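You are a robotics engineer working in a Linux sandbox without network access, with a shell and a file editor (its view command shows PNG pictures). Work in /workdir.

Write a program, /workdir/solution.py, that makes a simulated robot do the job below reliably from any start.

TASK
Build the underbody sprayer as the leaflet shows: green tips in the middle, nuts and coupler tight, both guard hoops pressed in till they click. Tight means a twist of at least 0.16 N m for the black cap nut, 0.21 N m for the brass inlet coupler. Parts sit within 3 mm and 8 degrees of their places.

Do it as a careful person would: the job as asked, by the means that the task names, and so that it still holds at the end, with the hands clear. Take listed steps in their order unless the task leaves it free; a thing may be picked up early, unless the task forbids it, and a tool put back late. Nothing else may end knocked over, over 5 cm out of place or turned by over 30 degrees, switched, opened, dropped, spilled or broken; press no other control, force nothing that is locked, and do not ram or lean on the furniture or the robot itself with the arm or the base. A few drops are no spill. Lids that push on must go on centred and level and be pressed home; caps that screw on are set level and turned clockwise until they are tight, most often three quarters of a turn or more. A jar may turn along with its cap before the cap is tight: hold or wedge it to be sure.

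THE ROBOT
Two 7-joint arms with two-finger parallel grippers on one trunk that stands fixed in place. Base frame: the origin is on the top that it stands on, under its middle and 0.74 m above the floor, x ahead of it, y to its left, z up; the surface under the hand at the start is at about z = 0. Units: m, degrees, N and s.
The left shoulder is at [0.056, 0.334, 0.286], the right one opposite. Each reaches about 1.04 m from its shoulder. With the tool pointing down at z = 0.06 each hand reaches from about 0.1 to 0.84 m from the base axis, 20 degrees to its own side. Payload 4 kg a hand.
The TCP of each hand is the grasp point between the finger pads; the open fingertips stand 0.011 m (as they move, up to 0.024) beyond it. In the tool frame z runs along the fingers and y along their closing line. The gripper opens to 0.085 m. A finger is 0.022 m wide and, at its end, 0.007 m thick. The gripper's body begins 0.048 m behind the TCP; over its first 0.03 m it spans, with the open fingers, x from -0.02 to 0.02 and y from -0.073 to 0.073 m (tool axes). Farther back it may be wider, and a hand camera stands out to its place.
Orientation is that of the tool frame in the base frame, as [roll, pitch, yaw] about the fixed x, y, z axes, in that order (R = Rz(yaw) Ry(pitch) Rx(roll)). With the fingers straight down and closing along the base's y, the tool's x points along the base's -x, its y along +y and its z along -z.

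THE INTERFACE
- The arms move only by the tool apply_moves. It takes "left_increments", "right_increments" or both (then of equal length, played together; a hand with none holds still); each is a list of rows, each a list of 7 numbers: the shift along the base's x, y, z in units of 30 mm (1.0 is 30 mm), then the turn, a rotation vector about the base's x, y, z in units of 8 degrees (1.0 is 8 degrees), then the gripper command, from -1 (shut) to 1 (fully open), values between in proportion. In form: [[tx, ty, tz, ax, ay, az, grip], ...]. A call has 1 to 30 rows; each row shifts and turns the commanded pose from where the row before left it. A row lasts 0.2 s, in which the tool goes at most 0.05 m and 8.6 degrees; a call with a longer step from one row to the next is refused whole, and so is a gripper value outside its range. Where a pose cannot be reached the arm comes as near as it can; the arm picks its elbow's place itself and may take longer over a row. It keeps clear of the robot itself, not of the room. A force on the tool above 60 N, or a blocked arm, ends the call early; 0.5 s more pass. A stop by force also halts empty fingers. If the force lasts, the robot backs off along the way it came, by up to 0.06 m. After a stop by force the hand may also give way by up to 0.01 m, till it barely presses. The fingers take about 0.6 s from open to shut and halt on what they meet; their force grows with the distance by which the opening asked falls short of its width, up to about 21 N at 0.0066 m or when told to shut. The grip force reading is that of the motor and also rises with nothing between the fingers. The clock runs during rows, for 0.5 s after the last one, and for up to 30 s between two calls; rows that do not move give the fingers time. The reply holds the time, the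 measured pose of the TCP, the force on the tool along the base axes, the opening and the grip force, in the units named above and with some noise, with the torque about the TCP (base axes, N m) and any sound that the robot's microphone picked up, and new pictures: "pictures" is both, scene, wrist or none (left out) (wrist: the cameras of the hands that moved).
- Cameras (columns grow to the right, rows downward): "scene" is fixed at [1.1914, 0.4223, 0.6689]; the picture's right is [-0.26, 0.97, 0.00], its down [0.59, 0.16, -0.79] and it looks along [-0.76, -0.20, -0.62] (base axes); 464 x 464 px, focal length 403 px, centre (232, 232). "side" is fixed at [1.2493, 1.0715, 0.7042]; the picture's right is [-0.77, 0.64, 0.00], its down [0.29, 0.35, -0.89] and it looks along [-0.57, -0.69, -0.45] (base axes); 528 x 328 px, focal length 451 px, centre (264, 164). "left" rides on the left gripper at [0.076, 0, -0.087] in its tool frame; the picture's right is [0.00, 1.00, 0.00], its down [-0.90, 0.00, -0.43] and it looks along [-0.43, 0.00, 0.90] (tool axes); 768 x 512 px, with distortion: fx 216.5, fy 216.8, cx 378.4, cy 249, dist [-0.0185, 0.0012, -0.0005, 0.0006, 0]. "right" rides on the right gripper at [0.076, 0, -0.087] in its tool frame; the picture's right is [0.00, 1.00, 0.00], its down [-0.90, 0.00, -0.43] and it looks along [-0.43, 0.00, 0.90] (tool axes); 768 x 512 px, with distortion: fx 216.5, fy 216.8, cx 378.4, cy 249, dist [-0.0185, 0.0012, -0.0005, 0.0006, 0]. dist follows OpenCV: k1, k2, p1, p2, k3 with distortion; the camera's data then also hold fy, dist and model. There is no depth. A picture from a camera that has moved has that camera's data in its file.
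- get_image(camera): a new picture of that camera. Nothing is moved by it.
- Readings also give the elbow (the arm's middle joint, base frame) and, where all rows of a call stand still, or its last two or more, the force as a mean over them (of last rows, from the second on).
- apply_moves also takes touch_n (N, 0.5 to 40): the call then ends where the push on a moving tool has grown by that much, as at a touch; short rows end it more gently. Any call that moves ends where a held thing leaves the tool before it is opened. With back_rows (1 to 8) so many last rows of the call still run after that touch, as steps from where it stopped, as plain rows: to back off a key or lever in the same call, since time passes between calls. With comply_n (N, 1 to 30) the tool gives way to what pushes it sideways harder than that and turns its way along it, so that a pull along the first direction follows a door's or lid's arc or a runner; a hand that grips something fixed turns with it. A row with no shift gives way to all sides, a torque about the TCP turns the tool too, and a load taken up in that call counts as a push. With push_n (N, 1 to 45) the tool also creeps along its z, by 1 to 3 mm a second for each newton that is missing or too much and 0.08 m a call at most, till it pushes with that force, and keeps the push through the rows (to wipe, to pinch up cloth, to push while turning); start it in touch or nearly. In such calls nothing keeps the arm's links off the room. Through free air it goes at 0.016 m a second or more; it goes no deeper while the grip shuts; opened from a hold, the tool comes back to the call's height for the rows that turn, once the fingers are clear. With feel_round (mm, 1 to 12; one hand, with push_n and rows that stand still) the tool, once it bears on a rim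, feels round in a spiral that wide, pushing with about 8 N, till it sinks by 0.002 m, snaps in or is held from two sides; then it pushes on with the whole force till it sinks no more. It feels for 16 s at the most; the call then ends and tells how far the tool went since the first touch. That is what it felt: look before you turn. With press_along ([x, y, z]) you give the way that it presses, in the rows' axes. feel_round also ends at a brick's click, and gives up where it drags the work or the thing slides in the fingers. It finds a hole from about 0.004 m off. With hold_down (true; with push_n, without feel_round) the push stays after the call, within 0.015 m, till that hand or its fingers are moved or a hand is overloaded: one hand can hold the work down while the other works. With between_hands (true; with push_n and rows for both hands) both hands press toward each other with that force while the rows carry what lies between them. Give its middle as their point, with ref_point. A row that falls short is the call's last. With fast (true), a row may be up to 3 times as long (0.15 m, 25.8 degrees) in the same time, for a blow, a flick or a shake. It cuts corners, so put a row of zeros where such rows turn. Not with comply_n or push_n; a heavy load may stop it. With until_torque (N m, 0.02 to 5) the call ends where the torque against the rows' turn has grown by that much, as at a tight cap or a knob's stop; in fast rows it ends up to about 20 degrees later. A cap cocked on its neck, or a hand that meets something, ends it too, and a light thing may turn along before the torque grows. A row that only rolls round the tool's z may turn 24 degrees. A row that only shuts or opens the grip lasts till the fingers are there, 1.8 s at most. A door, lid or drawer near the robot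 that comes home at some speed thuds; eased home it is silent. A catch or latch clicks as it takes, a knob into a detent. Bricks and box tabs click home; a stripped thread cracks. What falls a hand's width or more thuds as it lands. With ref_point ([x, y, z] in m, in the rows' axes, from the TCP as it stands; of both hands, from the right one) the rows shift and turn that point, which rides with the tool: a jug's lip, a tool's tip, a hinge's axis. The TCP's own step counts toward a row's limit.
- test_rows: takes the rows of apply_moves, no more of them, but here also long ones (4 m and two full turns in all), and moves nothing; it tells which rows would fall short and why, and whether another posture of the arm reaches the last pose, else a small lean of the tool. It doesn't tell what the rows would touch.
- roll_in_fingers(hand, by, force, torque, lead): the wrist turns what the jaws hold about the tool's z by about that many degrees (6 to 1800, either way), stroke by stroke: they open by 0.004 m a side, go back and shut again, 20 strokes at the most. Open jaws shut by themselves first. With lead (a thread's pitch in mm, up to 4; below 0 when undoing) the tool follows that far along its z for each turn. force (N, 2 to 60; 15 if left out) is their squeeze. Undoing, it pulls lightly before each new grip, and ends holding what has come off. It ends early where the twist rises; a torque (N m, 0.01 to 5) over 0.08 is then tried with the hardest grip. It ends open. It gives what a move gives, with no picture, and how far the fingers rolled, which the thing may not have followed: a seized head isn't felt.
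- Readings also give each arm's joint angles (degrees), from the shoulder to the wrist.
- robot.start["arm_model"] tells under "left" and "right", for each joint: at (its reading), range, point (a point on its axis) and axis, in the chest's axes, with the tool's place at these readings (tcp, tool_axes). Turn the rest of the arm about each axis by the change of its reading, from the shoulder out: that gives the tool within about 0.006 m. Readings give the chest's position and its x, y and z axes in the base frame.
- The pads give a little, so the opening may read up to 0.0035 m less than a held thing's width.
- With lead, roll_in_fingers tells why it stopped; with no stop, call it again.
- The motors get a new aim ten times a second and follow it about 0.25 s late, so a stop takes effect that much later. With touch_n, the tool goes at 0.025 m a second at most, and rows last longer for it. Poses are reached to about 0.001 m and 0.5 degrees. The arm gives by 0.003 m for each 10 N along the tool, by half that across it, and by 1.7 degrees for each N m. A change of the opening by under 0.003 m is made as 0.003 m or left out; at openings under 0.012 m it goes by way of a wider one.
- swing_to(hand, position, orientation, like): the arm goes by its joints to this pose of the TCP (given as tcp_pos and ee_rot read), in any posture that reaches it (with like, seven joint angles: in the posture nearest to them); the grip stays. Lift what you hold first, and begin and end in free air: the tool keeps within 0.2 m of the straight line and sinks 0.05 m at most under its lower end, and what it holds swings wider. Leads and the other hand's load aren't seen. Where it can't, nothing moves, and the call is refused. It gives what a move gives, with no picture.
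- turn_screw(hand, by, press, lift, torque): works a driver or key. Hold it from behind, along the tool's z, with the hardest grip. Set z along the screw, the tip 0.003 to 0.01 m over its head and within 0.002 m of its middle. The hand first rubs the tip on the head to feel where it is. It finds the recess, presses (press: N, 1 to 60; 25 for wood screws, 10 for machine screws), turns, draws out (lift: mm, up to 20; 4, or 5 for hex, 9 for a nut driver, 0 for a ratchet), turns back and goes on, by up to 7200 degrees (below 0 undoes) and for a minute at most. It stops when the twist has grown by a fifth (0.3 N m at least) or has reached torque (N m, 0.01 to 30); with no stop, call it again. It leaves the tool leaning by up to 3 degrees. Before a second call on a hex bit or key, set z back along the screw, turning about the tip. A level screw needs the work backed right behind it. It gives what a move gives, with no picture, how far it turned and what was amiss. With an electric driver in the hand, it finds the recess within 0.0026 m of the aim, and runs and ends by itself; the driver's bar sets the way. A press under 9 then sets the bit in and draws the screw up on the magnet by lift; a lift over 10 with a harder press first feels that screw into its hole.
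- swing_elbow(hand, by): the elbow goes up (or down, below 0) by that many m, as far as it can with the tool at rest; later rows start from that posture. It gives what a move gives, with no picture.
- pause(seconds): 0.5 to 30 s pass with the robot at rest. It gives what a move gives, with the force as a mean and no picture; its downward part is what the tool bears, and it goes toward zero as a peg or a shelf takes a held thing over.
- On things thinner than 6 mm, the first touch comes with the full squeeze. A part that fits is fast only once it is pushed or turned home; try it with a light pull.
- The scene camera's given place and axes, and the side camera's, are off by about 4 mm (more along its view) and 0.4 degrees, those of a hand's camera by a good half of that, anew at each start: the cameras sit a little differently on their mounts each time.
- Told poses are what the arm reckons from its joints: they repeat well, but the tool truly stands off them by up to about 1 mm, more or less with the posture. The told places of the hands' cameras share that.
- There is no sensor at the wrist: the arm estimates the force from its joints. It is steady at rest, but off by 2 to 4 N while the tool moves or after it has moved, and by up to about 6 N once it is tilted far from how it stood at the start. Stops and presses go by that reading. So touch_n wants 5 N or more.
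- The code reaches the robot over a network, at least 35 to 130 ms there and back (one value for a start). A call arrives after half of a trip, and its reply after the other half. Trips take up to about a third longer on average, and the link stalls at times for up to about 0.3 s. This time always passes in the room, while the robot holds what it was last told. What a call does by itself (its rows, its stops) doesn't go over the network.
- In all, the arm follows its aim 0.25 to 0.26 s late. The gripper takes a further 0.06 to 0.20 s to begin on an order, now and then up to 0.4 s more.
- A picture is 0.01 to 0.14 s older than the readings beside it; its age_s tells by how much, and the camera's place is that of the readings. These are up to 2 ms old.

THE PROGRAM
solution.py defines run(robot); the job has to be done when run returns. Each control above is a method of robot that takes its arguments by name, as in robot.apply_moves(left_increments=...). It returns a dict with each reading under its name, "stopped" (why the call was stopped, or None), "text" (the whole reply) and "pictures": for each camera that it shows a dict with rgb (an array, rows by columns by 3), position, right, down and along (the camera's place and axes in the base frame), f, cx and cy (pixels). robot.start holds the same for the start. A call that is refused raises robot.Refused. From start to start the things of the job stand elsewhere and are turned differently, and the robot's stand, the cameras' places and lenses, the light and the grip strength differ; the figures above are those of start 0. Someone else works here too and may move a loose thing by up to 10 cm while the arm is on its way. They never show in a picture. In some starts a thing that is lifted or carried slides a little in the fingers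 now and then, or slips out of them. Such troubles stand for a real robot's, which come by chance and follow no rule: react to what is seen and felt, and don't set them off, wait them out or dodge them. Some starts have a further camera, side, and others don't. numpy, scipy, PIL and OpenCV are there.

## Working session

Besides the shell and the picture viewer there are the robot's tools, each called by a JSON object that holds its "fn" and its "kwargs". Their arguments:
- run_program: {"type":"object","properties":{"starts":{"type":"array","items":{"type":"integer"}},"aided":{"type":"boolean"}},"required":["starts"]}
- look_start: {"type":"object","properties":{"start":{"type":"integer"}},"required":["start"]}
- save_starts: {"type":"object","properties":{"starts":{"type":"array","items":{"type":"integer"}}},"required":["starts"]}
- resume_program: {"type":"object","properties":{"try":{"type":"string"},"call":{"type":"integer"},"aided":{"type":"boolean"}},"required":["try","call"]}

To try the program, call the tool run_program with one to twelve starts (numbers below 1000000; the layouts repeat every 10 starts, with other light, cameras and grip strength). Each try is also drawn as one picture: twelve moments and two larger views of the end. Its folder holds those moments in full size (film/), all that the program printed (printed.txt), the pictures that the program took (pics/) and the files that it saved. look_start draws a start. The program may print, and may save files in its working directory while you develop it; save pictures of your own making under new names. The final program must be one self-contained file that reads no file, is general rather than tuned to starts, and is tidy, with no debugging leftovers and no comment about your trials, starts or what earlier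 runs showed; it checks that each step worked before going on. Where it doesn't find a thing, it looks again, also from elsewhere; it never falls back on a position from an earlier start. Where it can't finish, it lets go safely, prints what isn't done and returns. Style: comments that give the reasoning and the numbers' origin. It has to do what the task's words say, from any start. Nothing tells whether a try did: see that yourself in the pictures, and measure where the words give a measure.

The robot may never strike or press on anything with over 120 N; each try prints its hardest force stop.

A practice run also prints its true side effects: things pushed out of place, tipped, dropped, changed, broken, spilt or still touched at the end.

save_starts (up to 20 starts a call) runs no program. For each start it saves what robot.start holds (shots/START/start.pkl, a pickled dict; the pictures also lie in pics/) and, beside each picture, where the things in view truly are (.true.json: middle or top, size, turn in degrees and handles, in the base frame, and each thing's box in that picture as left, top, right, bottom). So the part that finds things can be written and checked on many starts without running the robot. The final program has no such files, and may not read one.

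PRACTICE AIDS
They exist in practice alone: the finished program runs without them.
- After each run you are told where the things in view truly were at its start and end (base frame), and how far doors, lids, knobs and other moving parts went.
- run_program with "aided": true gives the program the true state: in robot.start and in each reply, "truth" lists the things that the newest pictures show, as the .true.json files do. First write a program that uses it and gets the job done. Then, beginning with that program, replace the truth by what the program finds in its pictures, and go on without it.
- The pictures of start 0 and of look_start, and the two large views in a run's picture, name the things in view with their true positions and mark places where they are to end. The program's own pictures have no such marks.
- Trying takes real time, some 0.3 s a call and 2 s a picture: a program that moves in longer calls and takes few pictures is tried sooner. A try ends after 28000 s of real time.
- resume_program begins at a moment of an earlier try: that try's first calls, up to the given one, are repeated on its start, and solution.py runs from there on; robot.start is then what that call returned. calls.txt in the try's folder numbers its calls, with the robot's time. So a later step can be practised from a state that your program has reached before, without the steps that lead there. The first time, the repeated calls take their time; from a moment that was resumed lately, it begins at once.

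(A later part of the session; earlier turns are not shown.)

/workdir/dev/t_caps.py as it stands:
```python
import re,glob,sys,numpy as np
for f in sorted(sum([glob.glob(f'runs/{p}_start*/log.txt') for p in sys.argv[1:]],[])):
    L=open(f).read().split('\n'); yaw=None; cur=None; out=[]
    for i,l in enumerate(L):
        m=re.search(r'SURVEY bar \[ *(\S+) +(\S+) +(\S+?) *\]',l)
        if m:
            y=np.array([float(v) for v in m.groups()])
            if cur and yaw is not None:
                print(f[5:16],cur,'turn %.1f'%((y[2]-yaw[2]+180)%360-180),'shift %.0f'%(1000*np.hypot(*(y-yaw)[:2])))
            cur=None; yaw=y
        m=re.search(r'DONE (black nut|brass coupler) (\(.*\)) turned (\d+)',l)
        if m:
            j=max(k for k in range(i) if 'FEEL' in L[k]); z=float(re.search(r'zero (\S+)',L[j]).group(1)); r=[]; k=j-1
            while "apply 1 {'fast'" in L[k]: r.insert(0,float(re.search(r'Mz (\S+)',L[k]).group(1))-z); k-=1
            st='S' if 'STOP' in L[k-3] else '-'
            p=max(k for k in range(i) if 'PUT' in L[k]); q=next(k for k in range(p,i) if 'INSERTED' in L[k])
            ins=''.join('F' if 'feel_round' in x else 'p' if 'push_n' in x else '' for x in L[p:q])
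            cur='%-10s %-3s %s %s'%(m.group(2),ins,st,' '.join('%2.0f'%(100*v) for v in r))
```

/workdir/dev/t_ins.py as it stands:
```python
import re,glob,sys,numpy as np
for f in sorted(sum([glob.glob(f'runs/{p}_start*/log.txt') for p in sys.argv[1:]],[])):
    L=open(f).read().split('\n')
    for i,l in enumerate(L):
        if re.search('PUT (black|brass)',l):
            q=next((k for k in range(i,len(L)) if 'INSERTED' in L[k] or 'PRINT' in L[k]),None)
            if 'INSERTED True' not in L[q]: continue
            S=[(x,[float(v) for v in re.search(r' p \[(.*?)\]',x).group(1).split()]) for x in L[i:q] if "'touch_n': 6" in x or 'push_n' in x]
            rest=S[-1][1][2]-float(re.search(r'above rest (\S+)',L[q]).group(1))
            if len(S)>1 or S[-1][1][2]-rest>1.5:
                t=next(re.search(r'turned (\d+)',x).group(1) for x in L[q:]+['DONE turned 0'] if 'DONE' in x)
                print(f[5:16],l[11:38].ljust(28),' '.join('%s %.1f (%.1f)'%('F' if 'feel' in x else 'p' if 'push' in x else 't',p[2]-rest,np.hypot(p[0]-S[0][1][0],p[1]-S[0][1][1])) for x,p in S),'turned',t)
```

{"fn": "run_program", "kwargs": {"starts": [71,72,73,74,75,76,78,79,80,87,88,86]}}

```text
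start 71: the program ran to its end; ended at 1256 s after 771 calls; force stops 0; side effects: none; picture: runs/028_start71/film.png
truly, at the start (base frame, m): spray bar middle [0.405, 0.18, 0.039], turned -179.0 degrees; blue strainer middle [0.778, 0.274, 0.02], turned -90.0 degrees; yellow spray tip middle [0.743, 0.34, 0.011], turned 161.0 degrees; blue strainer middle [0.64, 0.23, 0.02], turned 53.0 degrees; green spray tip middle [0.734, 0.243, 0.012], turned -154.0 degrees; blue strainer middle [0.781, 0.328, 0.016], turned -93.0 degrees; green spray tip middle [0.743, 0.102, 0.015], turned 158.0 degrees; blue strainer middle [0.756, 0.181, 0.02], turned 62.0 degrees; yellow spray tip middle [0.722, 0.17, 0.016], turned -90.0 degrees; red strainer middle [0.769, -0.004, 0.016], turned -65.0 degrees; black cap nut middle [0.635, 0.343, 0.013], turned 124.0 degrees; black cap nut middle [0.652, 0.285, 0.017], turned 163.0 degrees; black cap nut middle [0.666, 0.17, 0.017], turned -90.0 degrees; black cap nut middle [0.666, 0.118, 0.017], turned -90.0 degrees; brass inlet coupler middle [0.571, 0.063, 0.016], turned 113.0 degrees; orange guard hoop middle [0.138, 0.147, 0.053], turned 171.0 degrees
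truly, at the end (base frame, m): spray bar middle [0.394, 0.176, 0.039], turned 178.0 degrees; blue strainer middle [0.262, 0.191, 0.07], turned -163.0 degrees; yellow spray tip middle [0.525, 0.184, 0.091], turned 140.0 degrees; blue strainer middle [0.525, 0.185, 0.071], turned 42.0 degrees; green spray tip middle [0.347, 0.189, 0.091], turned 55.0 degrees; blue strainer middle [0.347, 0.189, 0.07], turned -127.0 degrees; green spray tip middle [0.439, 0.187, 0.091], turned 154.0 degrees; blue strainer middle [0.439, 0.187, 0.07], turned 50.0 degrees; yellow spray tip middle [0.262, 0.191, 0.091], turned -103.0 degrees; red strainer middle [0.392, 0.131, 0.07], turned -60.0 degrees; black cap nut middle [0.44, 0.187, 0.08], turned 91.0 degrees; black cap nut middle [0.262, 0.192, 0.08], turned 110.0 degrees; black cap nut middle [0.348, 0.189, 0.08], turned -114.0 degrees; black cap nut middle [0.526, 0.184, 0.081], turned -13.0 degrees; brass inlet coupler middle [0.392, 0.13, 0.091], turned 65.0 degrees; orange guard hoop middle [0.216, 0.181, 0.079], turned 179.0 degrees
957 s: Trying again: the fingers met something beside the brass coupler.
1256 s: The sprayer is built.
wall 3158 s, sim 1256 s, 109 pictures

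start 72: the program ran to its end; ended at 1113 s after 704 calls; force stops 0; side effects: none; picture: runs/028_start72/film.png
truly, at the start (base frame, m): spray bar middle [0.392, 0.236, 0.039], turned 18.0 degrees; blue strainer middle [0.778, 0.274, 0.02], turned -90.0 degrees; yellow spray tip middle [0.722, 0.274, 0.016], turned -90.0 degrees; blue strainer middle [0.739, 0.342, 0.016], turned -130.0 degrees; green spray tip middle [0.722, 0.222, 0.016], turned -90.0 degrees; blue strainer middle [0.778, 0.17, 0.02], turned -90.0 degrees; green spray tip middle [0.722, 0.118, 0.016], turned -90.0 degrees; blue strainer middle [0.778, 0.118, 0.02], turned -90.0 degrees; yellow spray tip middle [0.722, 0.17, 0.016], turned -90.0 degrees; red strainer middle [0.755, 0.043, 0.02], turned -135.0 degrees; black cap nut middle [0.666, 0.274, 0.017], turned -90.0 degrees; black cap nut middle [0.666, 0.325, 0.013], turned -90.0 degrees; black cap nut middle [0.666, 0.17, 0.017], turned -90.0 degrees; black cap nut middle [0.666, 0.118, 0.017], turned -90.0 degrees; brass inlet coupler middle [0.595, 0.03, 0.016], turned -23.0 degrees; orange guard hoop middle [0.14, 0.162, 0.053], turned 177.0 degrees
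truly, at the end (base frame, m): spray bar middle [0.388, 0.227, 0.039], turned 16.0 degrees; blue strainer middle [0.265, 0.178, 0.07], turned -172.0 degrees; yellow spray tip middle [0.265, 0.178, 0.091], turned -121.0 degrees; blue strainer middle [0.518, 0.252, 0.07], turned -151.0 degrees; green spray tip middle [0.435, 0.228, 0.091], turned -93.0 degrees; blue strainer middle [0.435, 0.228, 0.07], turned -89.0 degrees; green spray tip middle [0.347, 0.203, 0.091], turned -91.0 degrees; blue strainer middle [0.347, 0.202, 0.071], turned -96.0 degrees; yellow spray tip middle [0.517, 0.252, 0.091], turned -92.0 degrees; red strainer middle [0.375, 0.271, 0.07], turned -128.0 degrees; black cap nut middle [0.347, 0.202, 0.081], turned -19.0 degrees; black cap nut middle [0.264, 0.178, 0.08], turned -47.0 degrees; black cap nut middle [0.435, 0.228, 0.08], turned -101.0 degrees; black cap nut middle [0.518, 0.252, 0.08], turned -96.0 degrees; brass inlet coupler middle [0.375, 0.271, 0.091], turned 43.0 degrees; orange guard hoop middle [0.217, 0.177, 0.079], turned -164.0 degrees
1112 s: The sprayer is built.
wall 2759 s, sim 1112 s, 97 pictures

start 73: the program ran to its end; ended at 1125 s after 691 calls; force stops 0; side effects: none; picture: runs/028_start73/film.png
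truly, at the start (base frame, m): spray bar middle [0.41, 0.117, 0.039], turned -177.0 degrees; blue strainer middle [0.752, 0.263, 0.02], turned 4.0 degrees; yellow spray tip middle [0.714, 0.279, 0.015], turned -168.0 degrees; blue strainer middle [0.778, 0.216, 0.02], turned -88.0 degrees; green spray tip middle [0.722, 0.214, 0.016], turned -88.0 degrees; blue strainer middle [0.78, 0.164, 0.02], turned -88.0 degrees; green spray tip middle [0.756, 0.053, 0.015], turned 22.0 degrees; blue strainer middle [0.781, 0.112, 0.02], turned -88.0 degrees; yellow spray tip middle [0.724, 0.162, 0.016], turned -88.0 degrees; red strainer middle [0.778, 0.326, 0.016], turned 24.0 degrees; black cap nut middle [0.664, 0.265, 0.017], turned -88.0 degrees; black cap nut middle [0.666, 0.213, 0.017], turned -88.0 degrees; black cap nut middle [0.668, 0.161, 0.017], turned -88.0 degrees; black cap nut middle [0.669, 0.109, 0.017], turned -88.0 degrees; brass inlet coupler middle [0.684, 0.005, 0.017], turned -97.0 degrees; orange guard hoop middle [0.143, 0.173, 0.053], turned -167.0 degrees
truly, at the end (base frame, m): spray bar middle [0.417, 0.111, 0.039], turned -177.0 degrees; blue strainer middle [0.548, 0.13, 0.07], turned -6.0 degrees; yellow spray tip middle [0.285, 0.114, 0.091], turned 90.0 degrees; blue strainer middle [0.461, 0.125, 0.071], turned -107.0 degrees; green spray tip middle [0.461, 0.125, 0.091], turned -108.0 degrees; blue strainer middle [0.37, 0.12, 0.07], turned -106.0 degrees; green spray tip middle [0.37, 0.119, 0.091], turned -1.0 degrees; blue strainer middle [0.285, 0.115, 0.07], turned -138.0 degrees; yellow spray tip middle [0.548, 0.13, 0.091], turned -99.0 degrees; red strainer middle [0.42, 0.065, 0.07], turned -20.0 degrees; black cap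 nut middle [0.284, 0.115, 0.08], turned -99.0 degrees; black cap nut middle [0.548, 0.13, 0.08], turned -123.0 degrees; black cap nut middle [0.462, 0.125, 0.081], turned -17.0 degrees; black cap nut middle [0.37, 0.12, 0.08], turned -126.0 degrees; brass inlet coupler middle [0.42, 0.065, 0.091], turned 27.0 degrees; orange guard hoop middle [0.239, 0.1, 0.079], turned -177.0 degrees
1125 s: The sprayer is built.
wall 2688 s, sim 1125 s, 101 pictures

start 74: the program ran to its end; ended at 1090 s after 640 calls; force stops 0; side effects: none; picture: runs/028_start74/film.png
truly, at the start (base frame, m): spray bar middle [0.408, 0.186, 0.039], turned -9.0 degrees; blue strainer middle [0.787, 0.338, 0.016], turned -14.0 degrees; yellow spray tip middle [0.747, 0.317, 0.011], turned 8.0 degrees; blue strainer middle [0.75, 0.256, 0.02], turned -116.0 degrees; green spray tip middle [0.722, 0.222, 0.016], turned -90.0 degrees; blue strainer middle [0.769, 0.134, 0.02], turned -27.0 degrees; green spray tip middle [0.722, 0.118, 0.016], turned -90.0 degrees; blue strainer middle [0.635, 0.321, 0.016], turned -28.0 degrees; yellow spray tip middle [0.722, 0.17, 0.016], turned -90.0 degrees; red strainer middle [0.788, 0.006, 0.016], turned 8.0 degrees; black cap nut middle [0.666, 0.274, 0.017], turned -90.0 degrees; black cap nut middle [0.666, 0.222, 0.017], turned -90.0 degrees; black cap nut middle [0.666, 0.17, 0.017], turned -90.0 degrees; black cap nut middle [0.666, 0.118, 0.017], turned -90.0 degrees; brass inlet coupler middle [0.665, -0.078, 0.016], turned -24.0 degrees; orange guard hoop middle [0.154, 0.162, 0.053], turned 173.0 degrees
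truly, at the end (base frame, m): spray bar middle [0.404, 0.191, 0.039], turned -8.0 degrees; blue strainer middle [0.356, 0.186, 0.071], turned -44.0 degrees; yellow spray tip middle [0.272, 0.198, 0.091], turned -40.0 degrees; blue strainer middle [0.448, 0.173, 0.07], turned -126.0 degrees; green spray tip middle [0.448, 0.174, 0.091], turned -100.0 degrees; blue strainer middle [0.271, 0.198, 0.07], turned -88.0 degrees; green spray tip middle [0.356, 0.186, 0.091], turned -101.0 degrees; blue strainer middle [0.533, 0.16, 0.071], turned -47.0 degrees; yellow spray tip middle [0.532, 0.16, 0.091], turned -100.0 degrees; red strainer middle [0.41, 0.236, 0.07], turned -18.0 degrees; black cap nut middle [0.271, 0.198, 0.08], turned -78.0 degrees; black cap nut middle [0.533, 0.16, 0.081], turned -18.0 degrees; black cap nut middle [0.356, 0.186, 0.081], turned -20.0 degrees; black cap nut middle [0.447, 0.173, 0.08], turned -106.0 degrees; brass inlet coupler middle [0.41, 0.237, 0.091], turned 92.0 degrees; orange guard hoop middle [0.228, 0.217, 0.079], turned 172.0 degrees
1090 s: The sprayer is built.
wall 2499 s, sim 1090 s, 97 pictures

start 75: the program ran to its end; ended at 1087 s after 697 calls; force stops 0; side effects: none; picture: runs/028_start75/film.png
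truly, at the start (base frame, m): spray bar middle [0.401, 0.284, 0.039], turned 9.0 degrees; blue strainer middle [0.684, 0.216, 0.02], turned 35.0 degrees; yellow spray tip middle [0.722, 0.274, 0.016], turned -90.0 degrees; blue strainer middle [0.728, 0.321, 0.016], turned -60.0 degrees; green spray tip middle [0.754, 0.215, 0.015], turned -86.0 degrees; blue strainer middle [0.77, 0.155, 0.02], turned 90.0 degrees; green spray tip middle [0.722, 0.118, 0.016], turned -90.0 degrees; blue strainer middle [0.778, 0.118, 0.02], turned -90.0 degrees; yellow spray tip middle [0.722, 0.17, 0.016], turned -90.0 degrees; red strainer middle [0.778, 0.066, 0.02], turned -90.0 degrees; black cap nut middle [0.666, 0.274, 0.017], turned -90.0 degrees; black cap nut middle [0.674, 0.339, 0.013], turned 132.0 degrees; black cap nut middle [0.666, 0.17, 0.017], turned -90.0 degrees; black cap nut middle [0.666, 0.118, 0.017], turned -90.0 degrees; brass inlet coupler middle [0.693, -0.068, 0.016], turned -95.0 degrees; orange guard hoop middle [0.139, 0.176, 0.053], turned 174.0 degrees
truly, at the end (base frame, m): spray bar middle [0.398, 0.286, 0.039], turned 9.0 degrees; blue strainer middle [0.53, 0.294, 0.07], turned 33.0 degrees; yellow spray tip middle [0.27, 0.253, 0.091], turned -102.0 degrees; blue strainer middle [0.445, 0.281, 0.071], turned -70.0 degrees; green spray tip middle [0.355, 0.267, 0.091], turned -107.0 degrees; blue strainer middle [0.355, 0.267, 0.071], turned 91.0 degrees; green spray tip middle [0.445, 0.282, 0.091], turned -81.0 degrees; yellow spray tip middle [0.53, 0.295, 0.091], turned -91.0 degrees; black cap nut middle [0.355, 0.267, 0.081], turned -32.0 degrees; black cap nut middle [0.27, 0.254, 0.08], turned 99.0 degrees; black cap nut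 middle [0.53, 0.294, 0.08], turned -98.0 degrees; black cap nut middle [0.446, 0.281, 0.081], turned -1.0 degrees; brass inlet coupler middle [0.391, 0.331, 0.091], turned 60.0 degrees; orange guard hoop middle [0.222, 0.259, 0.079], turned -171.0 degrees; orange guard hoop middle [0.574, 0.313, 0.079], turned -171.0 degrees; teal hoop tray middle [0.114, 0.178, 0.008], turned 174.0 degrees
1087 s: The sprayer is built.
wall 2524 s, sim 1087 s, 97 pictures

start 76: the program ran to its end; ended at 1235 s after 773 calls; force stops 0; side effects: none; picture: runs/028_start76/film.png
truly, at the start (base frame, m): spray bar middle [0.416, 0.072, 0.039], turned 176.0 degrees; blue strainer middle [0.706, 0.33, 0.016], turned 89.0 degrees; yellow spray tip middle [0.646, 0.341, 0.011], turned 131.0 degrees; blue strainer middle [0.778, 0.222, 0.02], turned -90.0 degrees; green spray tip middle [0.739, 0.242, 0.012], turned 155.0 degrees; blue strainer middle [0.778, 0.17, 0.02], turned -90.0 degrees; green spray tip middle [0.722, 0.119, 0.016], turned -90.0 degrees; blue strainer middle [0.762, 0.132, 0.02], turned -152.0 degrees; yellow spray tip middle [0.722, 0.17, 0.016], turned -90.0 degrees; red strainer middle [0.776, 0.091, 0.02], turned 32.0 degrees; black cap nut middle [0.666, 0.274, 0.017], turned -90.0 degrees; black cap nut middle [0.666, 0.222, 0.017], turned -90.0 degrees; black cap nut middle [0.666, 0.17, 0.017], turned -90.0 degrees; black cap nut middle [0.666, 0.118, 0.017], turned -90.0 degrees; brass inlet coupler middle [0.707, 0.091, 0.02], turned 123.0 degrees; orange guard hoop middle [0.153, 0.158, 0.053], turned -171.0 degrees
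truly, at the end (base frame, m): spray bar middle [0.417, 0.071, 0.039], turned 176.0 degrees; blue strainer middle [0.55, 0.072, 0.07], turned 59.0 degrees; yellow spray tip middle [0.55, 0.073, 0.091], turned 101.0 degrees; blue strainer middle [0.463, 0.08, 0.071], turned -109.0 degrees; green spray tip middle [0.372, 0.085, 0.091], turned 123.0 degrees; blue strainer middle [0.372, 0.085, 0.07], turned -121.0 degrees; green spray tip middle [0.464, 0.08, 0.091], turned -40.0 degrees; blue strainer middle [0.286, 0.093, 0.071], turned 173.0 degrees; yellow spray tip middle [0.286, 0.092, 0.091], turned -131.0 degrees; red strainer middle [0.414, 0.026, 0.07], turned 10.0 degrees; black cap nut middle [0.286, 0.092, 0.081], turned -60.0 degrees; black cap nut middle [0.464, 0.079, 0.081], turned -43.0 degrees; black cap nut middle [0.372, 0.086, 0.08], turned -122.0 degrees; black cap nut middle [0.55, 0.073, 0.08], turned -111.0 degrees; brass inlet coupler middle [0.414, 0.025, 0.091], turned -111.0 degrees; orange guard hoop middle [0.24, 0.084, 0.079], turned 176.0 degrees
258 s: Trying again: the yellow tip would not go in.
1235 s: The sprayer is built.
wall 2948 s, sim 1235 s, 113 pictures

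start 78: the program ran to its end; ended at 1213 s after 727 calls; force stops 0; side effects: none; picture: runs/028_start78/film.png
truly, at the start (base frame, m): spray bar middle [0.405, 0.258, 0.039], turned -17.0 degrees; blue strainer middle [0.761, 0.297, 0.02], turned 65.0 degrees; yellow spray tip middle [0.722, 0.274, 0.016], turned -90.0 degrees; blue strainer middle [0.653, 0.32, 0.016], turned 69.0 degrees; green spray tip middle [0.713, 0.186, 0.012], turned 120.0 degrees; blue strainer middle [0.785, 0.0, 0.016], turned -60.0 degrees; green spray tip middle [0.746, 0.111, 0.015], turned -84.0 degrees; blue strainer middle [0.778, 0.118, 0.02], turned -90.0 degrees; yellow spray tip middle [0.707, 0.163, 0.015], turned 143.0 degrees; red strainer middle [0.758, 0.218, 0.02], turned 171.0 degrees; black cap nut middle [0.785, 0.342, 0.013], turned 6.0 degrees; black cap nut middle [0.666, 0.222, 0.017], turned -90.0 degrees; black cap nut middle [0.666, 0.17, 0.017], turned -90.0 degrees; black cap nut middle [0.666, 0.118, 0.017], turned -90.0 degrees; brass inlet coupler middle [0.653, 0.001, 0.016], turned 8.0 degrees; orange guard hoop middle [0.136, 0.134, 0.053], turned 170.0 degrees
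truly, at the end (base frame, m): spray bar middle [0.406, 0.261, 0.039], turned -17.0 degrees; blue strainer middle [0.446, 0.236, 0.07], turned 55.0 degrees; yellow spray tip middle [0.529, 0.21, 0.091], turned -101.0 degrees; blue strainer middle [0.529, 0.209, 0.07], turned 49.0 degrees; green spray tip middle [0.359, 0.264, 0.091], turned 157.0 degrees; blue strainer middle [0.277, 0.289, 0.07], turned -142.0 degrees; green spray tip middle [0.446, 0.236, 0.091], turned -76.0 degrees; blue strainer middle [0.359, 0.264, 0.07], turned -85.0 degrees; yellow spray tip middle [0.277, 0.29, 0.091], turned -29.0 degrees; red strainer middle [0.42, 0.304, 0.07], turned 170.0 degrees; black cap nut middle [0.276, 0.289, 0.08], turned 169.0 degrees; black cap nut middle [0.528, 0.21, 0.08], turned -107.0 degrees; black cap nut middle [0.446, 0.236, 0.08], turned -99.0 degrees; black cap nut middle [0.358, 0.263, 0.08], turned -91.0 degrees; brass inlet coupler middle [0.42, 0.305, 0.091], turned 70.0 degrees; orange guard hoop middle [0.236, 0.314, 0.079], turned -18.0 degrees
1212 s: The sprayer is built.
wall 2874 s, sim 1212 s, 101 pictures

start 79: the program ran to its end; ended at 1144 s after 744 calls; force stops 0; side effects: none; picture: runs/028_start79/film.png
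truly, at the start (base frame, m): spray bar middle [0.404, 0.198, 0.039], turned 172.0 degrees; blue strainer middle [0.75, 0.328, 0.016], turned 102.0 degrees; yellow spray tip middle [0.722, 0.274, 0.016], turned -90.0 degrees; blue strainer middle [0.756, 0.24, 0.02], turned 12.0 degrees; green spray tip middle [0.722, 0.222, 0.016], turned -90.0 degrees; blue strainer middle [0.77, 0.005, 0.009], turned 166.0 degrees; green spray tip middle [0.742, 0.089, 0.015], turned 19.0 degrees; blue strainer middle [0.778, 0.118, 0.02], turned -90.0 degrees; yellow spray tip middle [0.722, 0.17, 0.016], turned -90.0 degrees; red strainer middle [0.655, 0.342, 0.016], turned 137.0 degrees; black cap nut middle [0.705, 0.328, 0.013], turned -89.0 degrees; black cap nut middle [0.666, 0.222, 0.017], turned -90.0 degrees; black cap nut middle [0.666, 0.17, 0.017], turned -90.0 degrees; black cap nut middle [0.666, 0.118, 0.017], turned -90.0 degrees; brass inlet coupler middle [0.541, 0.059, 0.016], turned 167.0 degrees; orange guard hoop middle [0.152, 0.185, 0.053], turned 174.0 degrees
truly, at the end (base frame, m): spray bar middle [0.401, 0.208, 0.039], turned 169.0 degrees; blue strainer middle [0.532, 0.196, 0.07], turned 81.0 degrees; yellow spray tip middle [0.274, 0.245, 0.091], turned -111.0 degrees; blue strainer middle [0.448, 0.212, 0.07], turned -3.0 degrees; green spray tip middle [0.449, 0.212, 0.091], turned -101.0 degrees; blue strainer middle [0.274, 0.245, 0.071], turned 49.0 degrees; green spray tip middle [0.358, 0.229, 0.091], turned 15.0 degrees; blue strainer middle [0.358, 0.229, 0.07], turned -95.0 degrees; yellow spray tip middle [0.532, 0.196, 0.091], turned -104.0 degrees; red strainer middle [0.393, 0.163, 0.07], turned 103.0 degrees; black cap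 nut middle [0.273, 0.245, 0.08], turned -20.0 degrees; black cap nut middle [0.448, 0.211, 0.08], turned -109.0 degrees; black cap nut middle [0.358, 0.229, 0.08], turned -107.0 degrees; black cap nut middle [0.532, 0.195, 0.08], turned -106.0 degrees; brass inlet coupler middle [0.392, 0.163, 0.091], turned 34.0 degrees; orange guard hoop middle [0.226, 0.242, 0.079], turned 170.0 degrees
1144 s: The sprayer is built.
wall 2970 s, sim 1144 s, 99 pictures

start 80: the program ran to its end; ended at 1096 s after 709 calls; force stops 0; side effects: none; picture: runs/028_start80/film.png
truly, at the start (base frame, m): spray bar middle [0.39, 0.21, 0.039], turned 179.0 degrees; blue strainer middle [0.767, 0.335, 0.016], turned 61.0 degrees; yellow spray tip middle [0.722, 0.274, 0.016], turned -90.0 degrees; blue strainer middle [0.665, 0.332, 0.016], turned 132.0 degrees; green spray tip middle [0.722, 0.222, 0.016], turned -90.0 degrees; blue strainer middle [0.776, 0.191, 0.02], turned -173.0 degrees; green spray tip middle [0.756, 0.086, 0.015], turned -4.0 degrees; blue strainer middle [0.765, 0.246, 0.02], turned 151.0 degrees; yellow spray tip middle [0.722, 0.17, 0.016], turned -90.0 degrees; red strainer middle [0.759, 0.003, 0.016], turned 93.0 degrees; black cap nut middle [0.666, 0.274, 0.017], turned -90.0 degrees; black cap nut middle [0.716, 0.338, 0.013], turned 39.0 degrees; black cap nut middle [0.651, 0.195, 0.017], turned -46.0 degrees; black cap nut middle [0.666, 0.118, 0.017], turned -90.0 degrees; brass inlet coupler middle [0.565, 0.037, 0.016], turned -64.0 degrees; orange guard hoop middle [0.137, 0.177, 0.053], turned -175.0 degrees
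truly, at the end (base frame, m): spray bar middle [0.395, 0.206, 0.039], turned 179.0 degrees; blue strainer middle [0.527, 0.216, 0.07], turned 51.0 degrees; yellow spray tip middle [0.264, 0.22, 0.091], turned -110.0 degrees; blue strainer middle [0.441, 0.218, 0.07], turned 114.0 degrees; green spray tip middle [0.442, 0.218, 0.091], turned -101.0 degrees; blue strainer middle [0.264, 0.22, 0.07], turned 73.0 degrees; green spray tip middle [0.349, 0.218, 0.091], turned -5.0 degrees; blue strainer middle [0.349, 0.219, 0.07], turned 141.0 degrees; yellow spray tip middle [0.527, 0.216, 0.091], turned -91.0 degrees; red strainer middle [0.394, 0.16, 0.07], turned 83.0 degrees; black cap nut middle [0.349, 0.219, 0.08], turned -121.0 degrees; black cap nut middle [0.263, 0.22, 0.08], turned 46.0 degrees; black cap nut middle [0.441, 0.218, 0.08], turned -85.0 degrees; black cap nut middle [0.527, 0.217, 0.08], turned -92.0 degrees; brass inlet coupler middle [0.394, 0.16, 0.091], turned -106.0 degrees; orange guard hoop middle [0.217, 0.208, 0.079], turned -180.0 degrees
1096 s: The sprayer is built.
wall 2802 s, sim 1096 s, 95 pictures

start 87: the program ran to its end; ended at 1224 s after 776 calls; force stops 0; side effects: none; picture: runs/028_start87/film.png
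truly, at the start (base frame, m): spray bar middle [0.295, 0.188, 0.039], turned -174.0 degrees; blue strainer middle [0.678, 0.274, 0.02], turned -90.0 degrees; yellow spray tip middle [0.622, 0.274, 0.016], turned -90.0 degrees; blue strainer middle [0.662, 0.332, 0.016], turned 1.0 degrees; green spray tip middle [0.641, 0.225, 0.015], turned 109.0 degrees; blue strainer middle [0.553, 0.336, 0.016], turned 114.0 degrees; green spray tip middle [0.628, 0.098, 0.015], turned 108.0 degrees; blue strainer middle [0.613, 0.333, 0.016], turned 76.0 degrees; yellow spray tip middle [0.622, 0.17, 0.016], turned -90.0 degrees; red strainer middle [0.678, 0.066, 0.02], turned -90.0 degrees; black cap nut middle [0.576, 0.282, 0.017], turned -57.0 degrees; black cap nut middle [0.566, 0.222, 0.017], turned -90.0 degrees; black cap nut middle [0.566, 0.17, 0.017], turned -90.0 degrees; black cap nut middle [0.566, 0.118, 0.017], turned -90.0 degrees; brass inlet coupler middle [0.48, 0.062, 0.016], turned -20.0 degrees; orange guard hoop middle [0.043, 0.191, 0.053], turned -172.0 degrees
truly, at the end (base frame, m): spray bar middle [0.308, 0.191, 0.039], turned -175.0 degrees; blue strainer middle [0.175, 0.19, 0.07], turned -124.0 degrees; yellow spray tip middle [0.176, 0.19, 0.091], turned -130.0 degrees; blue strainer middle [0.261, 0.198, 0.07], turned -45.0 degrees; green spray tip middle [0.353, 0.206, 0.091], turned 98.0 degrees; blue strainer middle [0.438, 0.214, 0.07], turned 85.0 degrees; green spray tip middle [0.261, 0.198, 0.091], turned 86.0 degrees; blue strainer middle [0.352, 0.206, 0.07], turned 45.0 degrees; yellow spray tip middle [0.438, 0.214, 0.091], turned -93.0 degrees; red strainer middle [0.311, 0.145, 0.07], turned -114.0 degrees; black cap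 nut middle [0.175, 0.191, 0.08], turned -110.0 degrees; black cap nut middle [0.438, 0.214, 0.08], turned -124.0 degrees; black cap nut middle [0.352, 0.207, 0.08], turned -108.0 degrees; black cap nut middle [0.261, 0.198, 0.08], turned -123.0 degrees; brass inlet coupler middle [0.312, 0.145, 0.091], turned -58.0 degrees; orange guard hoop middle [0.13, 0.175, 0.079], turned -175.0 degrees
205 s: Trying again: the blue strainer would not go in.
945 s: Trying again: the brass coupler is not where it was.
979 s: Trying again: a move ended early (stopped in row 4 (left hand): the held thing left the tool; the commanded pose is now the measured one).
1224 s: The sprayer is built.
wall 2992 s, sim 1224 s, 122 pictures

start 88: the program ran to its end; ended at 1147 s after 710 calls; force stops 0; side effects: none; picture: runs/028_start88/film.png
truly, at the start (base frame, m): spray bar middle [0.405, 0.258, 0.039], turned -17.0 degrees; blue strainer middle [0.761, 0.297, 0.02], turned 65.0 degrees; yellow spray tip middle [0.722, 0.274, 0.016], turned -90.0 degrees; blue strainer middle [0.653, 0.32, 0.016], turned 69.0 degrees; green spray tip middle [0.713, 0.186, 0.012], turned 120.0 degrees; blue strainer middle [0.785, 0.0, 0.016], turned -60.0 degrees; green spray tip middle [0.746, 0.111, 0.015], turned -84.0 degrees; blue strainer middle [0.778, 0.118, 0.02], turned -90.0 degrees; yellow spray tip middle [0.707, 0.163, 0.015], turned 143.0 degrees; red strainer middle [0.758, 0.218, 0.02], turned 171.0 degrees; black cap nut middle [0.785, 0.342, 0.013], turned 6.0 degrees; black cap nut middle [0.666, 0.222, 0.017], turned -90.0 degrees; black cap nut middle [0.666, 0.17, 0.017], turned -90.0 degrees; black cap nut middle [0.666, 0.118, 0.017],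 turned -90.0 degrees; brass inlet coupler middle [0.653, 0.0, 0.016], turned 8.0 degrees; orange guard hoop middle [0.136, 0.134, 0.053], turned 170.0 degrees
truly, at the end (base frame, m): spray bar middle [0.405, 0.26, 0.039], turned -17.0 degrees; blue strainer middle [0.444, 0.234, 0.071], turned 56.0 degrees; yellow spray tip middle [0.527, 0.21, 0.091], turned -98.0 degrees; blue strainer middle [0.527, 0.209, 0.071], turned 48.0 degrees; green spray tip middle [0.357, 0.262, 0.091], turned 160.0 degrees; blue strainer middle [0.275, 0.287, 0.071], turned -143.0 degrees; green spray tip middle [0.444, 0.235, 0.091], turned -75.0 degrees; blue strainer middle [0.358, 0.262, 0.071], turned -82.0 degrees; yellow spray tip middle [0.275, 0.287, 0.091], turned 62.0 degrees; red strainer middle [0.418, 0.303, 0.07], turned 170.0 degrees; black cap nut middle [0.275, 0.287, 0.081], turned -102.0 degrees; black cap nut middle [0.527, 0.209, 0.081], turned -46.0 degrees; black cap nut middle [0.357, 0.262, 0.081], turned -1.0 degrees; black cap nut middle [0.445, 0.235, 0.081], turned -1.0 degrees; brass inlet coupler middle [0.418, 0.304, 0.091], turned 68.0 degrees; orange guard hoop middle [0.235, 0.312, 0.079], turned -17.0 degrees
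1147 s: The sprayer is built.
wall 2701 s, sim 1147 s, 101 pictures

start 86: the program ran to its end; ended at 1140 s after 679 calls; force stops 0; side effects: none; picture: runs/028_start86/film.png
truly, at the start (base frame, m): spray bar middle [0.416, 0.072, 0.039], turned 176.0 degrees; blue strainer middle [0.707, 0.33, 0.016], turned 89.0 degrees; yellow spray tip middle [0.646, 0.341, 0.011], turned 131.0 degrees; blue strainer middle [0.778, 0.222, 0.02], turned -90.0 degrees; green spray tip middle [0.739, 0.242, 0.012], turned 155.0 degrees; blue strainer middle [0.778, 0.17, 0.02], turned -90.0 degrees; green spray tip middle [0.722, 0.119, 0.016], turned -90.0 degrees; blue strainer middle [0.762, 0.132, 0.02], turned -152.0 degrees; yellow spray tip middle [0.722, 0.17, 0.016], turned -90.0 degrees; red strainer middle [0.776, 0.091, 0.02], turned 32.0 degrees; black cap nut middle [0.666, 0.274, 0.017], turned -90.0 degrees; black cap nut middle [0.666, 0.222, 0.017], turned -90.0 degrees; black cap nut middle [0.666, 0.17, 0.017], turned -90.0 degrees; black cap nut middle [0.666, 0.118, 0.017], turned -90.0 degrees; brass inlet coupler middle [0.707, 0.091, 0.02], turned 123.0 degrees; orange guard hoop middle [0.153, 0.158, 0.053], turned -171.0 degrees
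truly, at the end (base frame, m): spray bar middle [0.416, 0.065, 0.039], turned 176.0 degrees; blue strainer middle [0.549, 0.067, 0.07], turned 59.0 degrees; yellow spray tip middle [0.548, 0.067, 0.091], turned 99.0 degrees; blue strainer middle [0.462, 0.073, 0.07], turned -110.0 degrees; green spray tip middle [0.371, 0.08, 0.091], turned 122.0 degrees; blue strainer middle [0.371, 0.08, 0.071], turned -119.0 degrees; green spray tip middle [0.462, 0.073, 0.091], turned -41.0 degrees; blue strainer middle [0.285, 0.086, 0.071], turned 176.0 degrees; yellow spray tip middle [0.285, 0.085, 0.091], turned -129.0 degrees; red strainer middle [0.413, 0.02, 0.07], turned 11.0 degrees; black cap nut middle [0.285, 0.086, 0.081], turned -61.0 degrees; black cap nut middle [0.549, 0.068, 0.08], turned -122.0 degrees; black cap nut middle [0.463, 0.074, 0.08], turned -120.0 degrees; black cap nut middle [0.371, 0.08, 0.081], turned -34.0 degrees; brass inlet coupler middle [0.413, 0.019, 0.091], turned -114.0 degrees; orange guard hoop middle [0.238, 0.077, 0.079], turned 176.0 degrees
1140 s: The sprayer is built.
wall 2702 s, sim 1140 s, 101 pictures
```

```bash
cd /workdir; python3 dev/t_caps.py 028; python3 dev/t_ins.py 028; cat > /tmp/a.py <<'E'
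import cv2,glob,numpy as np,sys
ims=[]
for r in sorted(glob.glob(f'runs/{sys.argv[1]}_start*')):
    im=cv2.imread(sorted(glob.glob(r+'/film/*.png'))[-1]); 
    im=cv2.resize(im[100:380,110:430],None,fx=1.5,fy=1.5,interpolation=cv2.INTER_CUBIC); cv2.putText(im,r[5:],(5,20),0,.7,(0,0,255),2); ims.append(im)
while len(ims)%4: ims.append(ims[0]*0)
cv2.imwrite('v/ends.png',np.vstack([np.hstack(ims[i:i+4]) for i in range(0,len(ims),4)]))
E
cp /tmp/a.py dev/ends.py; python3 dev/ends.py 028; grep -c "snap\|click" runs/028*/log.txt
```

```text
028_start71 (-132, -12)     - 40 39 38 41 35 30 25 18 12 18 18 37 turn -0.2 shift 1
028_start71 (-46, -12)     S 26 14 26 39 53 37 26 23 19 19 17 11 turn -0.2 shift 2
028_start71 (46, -12)      S 32 36 23 31 28 29 14  7 14  4  6  0 turn 0.0 shift 2
028_start71 (132, -12) pF  S  4  8 15 24 27 24 21 24 20 16 16 21 turn -0.5 shift 6
028_start71 (0, 46)        S 34 38 35 29 26 23 15 27 20 10 11 30 turn -1.9 shift 3
028_start72 (132, -12)     S 51 65 50 turn -0.3 shift 1
028_start72 (46, -12)      S 45 55 39 turn -0.7 shift 3
028_start72 (-46, -12)     - 57 69 58 turn -1.1 shift 2
028_start72 (-132, -12)     S 17 14  6 12 34 49 49 49 turn -0.0 shift 2
028_start72 (0, 46)    p   -  8  4 18 19 38 31 19 28 30 26 21 14 turn 0.3 shift 4
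028_start73 (-132, -12)     S 29 18 13  6 22 37 46 65 turn 0.2 shift 1
028_start73 (-46, -12)     S 30 29 27 30 32 14 31 10  2 52 62 68 turn -0.2 shift 2
028_start73 (46, -12)      S -5  7 29 25 33 18  8 13 26  6 30 38 turn 0.1 shift 2
028_start73 (132, -12) pF  S 64 65 45 turn -0.2 shift 3
028_start73 (0, 46)        - 15 20 23 23 32 11 25 35 12 16 43 40 turn 0.3 shift 3
028_start74 (132, -12)     S 40 65 93 turn 0.2 shift 1
028_start74 (46, -12)      S 67 54 47 turn 0.2 shift 1
028_start74 (-46, -12)     S 36 74 75 turn -0.0 shift 1
028_start74 (-132, -12)     S 24 26 32 16  7 29 50 60 turn -0.3 shift 2
028_start74 (0, 46)        - 22 15 10 14 37 38 48 60 turn 0.2 shift 2
028_start75 (132, -12)     S 13 25 26 22 41 32 26 18 16 16 18 17 turn 0.0 shift 0
028_start75 (46, -12)      - 63 53 43 turn 0.0 shift 1
028_start75 (-46, -12)     - 40 28 17 11  6 17 21 15 45 52 61 turn -0.0 shift 1
028_start75 (-132, -12)     S  5 40 48 51 turn -0.4 shift 0
028_start75 (0, 46)        S 18 21 30 30 22 28 27 18 11 18  5  0 turn 0.3 shift 1
028_start76 (-132, -12)     S 30 29 38 30 29 26 22 22 22 13 41 42 turn -0.0 shift 1
028_start76 (-46, -12)     S 25 36 27 26 11 10 33 54 45 43 turn -0.1 shift 1
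028_start76 (46, -12)      S 20 28 27 10 12 10  9 25 34 34 50 48 turn 0.1 shift 1
028_start76 (132, -12)     - 30 21 18 27 34 39 38 59 turn 0.2 shift 1
028_start76 (0, 46)        - -2  7 12 25 29 38 41 27 26 31 29 25 turn -0.1 shift 1
028_start78 (132, -12)     S -13 42 43 26 29 29 19 19 16  8 18 25 turn 0.1 shift 1
028_start78 (46, -12)      - 36 40 28 31 22 24 23 13 19  6 34 18 turn -0.3 shift 1
028_start78 (-46, -12)     S 30 36  8 18  3  4  4 21 40 25 39 33 turn -0.1 shift 1
028_start78 (-132, -12)     S 38 35 22 32 23 28 22 12 25 21 25 -1 turn -0.2 shift 0
028_start78 (0, 46)        -  3 16  6 -1 18 12 24 24 22 45 27 18 turn 0.3 shift 1
028_start79 (-132, -12)     S 35 37 42 27  7 13 13 15  8 19  4 18 turn 0.4 shift 2
028_start79 (-46, -12)     S 25 21 14 40 30 27 33 16 15  0  4 30 turn 0.2 shift 2
028_start79 (46, -12)      S 40 39 15 22 34 16 14 14  7 27 38 53 turn -0.4 shift 2
028_start79 (132, -12)     S  5 26 17 41 20 15 17  9 19 -4 33 55 turn -0.7 shift 3
028_start79 (0, 46)        -  0 14 40 16 32 15 34  4 15  5 -3 10 turn -2.1 shift 1
028_start80 (-132, -12)     S 31 10 30 32 25  8 19 48 55 50 turn -0.3 shift 1
028_start80 (-46, -12)     S 19 22 36 32 32 53 63 turn 0.1 shift 1
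028_start80 (46, -12)      S 32 16 18 26 43 53 66 turn -0.1 shift 1
028_start80 (132, -12)     S 42 31 41 37 32 28 53 40 54 turn 0.3 shift 1
028_start80 (0, 46)        S 31 35 27 39 33 14 20  6 29 36 46 49 turn 0.2 shift 2
028_start86 (-132, -12)     S 31 32 20 36 53 43 38 48 42 32 27 30 turn -0.3 shift 1
028_start86 (-46, -12)     S 41 48 60 turn -0.1 shift 2
028_start86 (46, -12)      - 52 66 55 turn 0.3 shift 2
028_start86 (132, -12)     - 43 37 45 28 18 10 36 61 71 turn 0.3 shift 1
028_start86 (0, 46)        -  3  9 10  6 22 31 47 45 47 turn 0.0 shift 1
028_start87 (-132, -12)     S 43 29 24 30 10  5 32 51 59 turn -0.3 shift 2
028_start87 (-46, -12)     S 50 49 44 turn -0.0 shift 2
028_start87 (46, -12)      S 45 56 62 turn -0.9 shift 3
028_start87 (132, -12)     S  7 55 60 61 turn -0.1 shift 3
028_start87 (0, 46)        -  8 16 16  5  1 14 21 32 36 50 55 turn 0.6 shift 2
028_start88 (132, -12)     S -2 28 49 42 34 40 33 16 25 26 12  8 turn 0.0 shift 1
028_start88 (46, -12)      - 27 26 27 23 11 14 19 25 53 52 38 turn -0.1 shift 0
028_start88 (-46, -12)     - 25 33 28 28 21 19  4 29 54 67 turn 0.2 shift 1
028_start88 (-132, -12)     - 18 22 34 43 41 31 34 31 24 29 21  3 turn -0.3 shift 1
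028_start88 (0, 46)        - 11 12  7 12  6 15 30 38 34 31 28 24 turn 0.2 shift 1
028_start71 black nut (132, -12)         t 4.5 (0.0) p 4.3 (0.3) F -0.2 (6.8) turned 1239
028_start72 black nut (-46, -12)         t 1.7 (0.0) turned 1317
028_start72 black nut (-132, -12)        t 1.8 (0.0) turned 1200
028_start72 brass coupler (0, 46)        t 5.0 (0.0) p -0.1 (0.8) turned 1145
028_start73 black nut (-46, -12)         t 2.4 (0.0) turned 1099
028_start73 black nut (46, -12)          t 1.6 (0.0) turned 1243
028_start73 black nut (132, -12)         t 2.7 (0.0) p 2.5 (0.3) F -0.5 (1.1) turned 1174
028_start80 black nut (-46, -12)         t 2.5 (0.0) turned 1240
028_start87 black nut (-132, -12)        t 2.2 (0.0) turned 1209
028_start87 black nut (-46, -12)         t 2.5 (0.0) turned 1173
028_start87 black nut (46, -12)          t 2.1 (0.0) turned 1176
runs/028_start71/log.txt:2
runs/028_start72/log.txt:2
runs/028_start73/log.txt:2
runs/028_start74/log.txt:2
runs/028_start75/log.txt:2
runs/028_start76/log.txt:2
runs/028_start78/log.txt:2
runs/028_start79/log.txt:2
runs/028_start80/log.txt:2
runs/028_start86/log.txt:2
runs/028_start87/log.txt:2
runs/028_start88/log.txt:2
```

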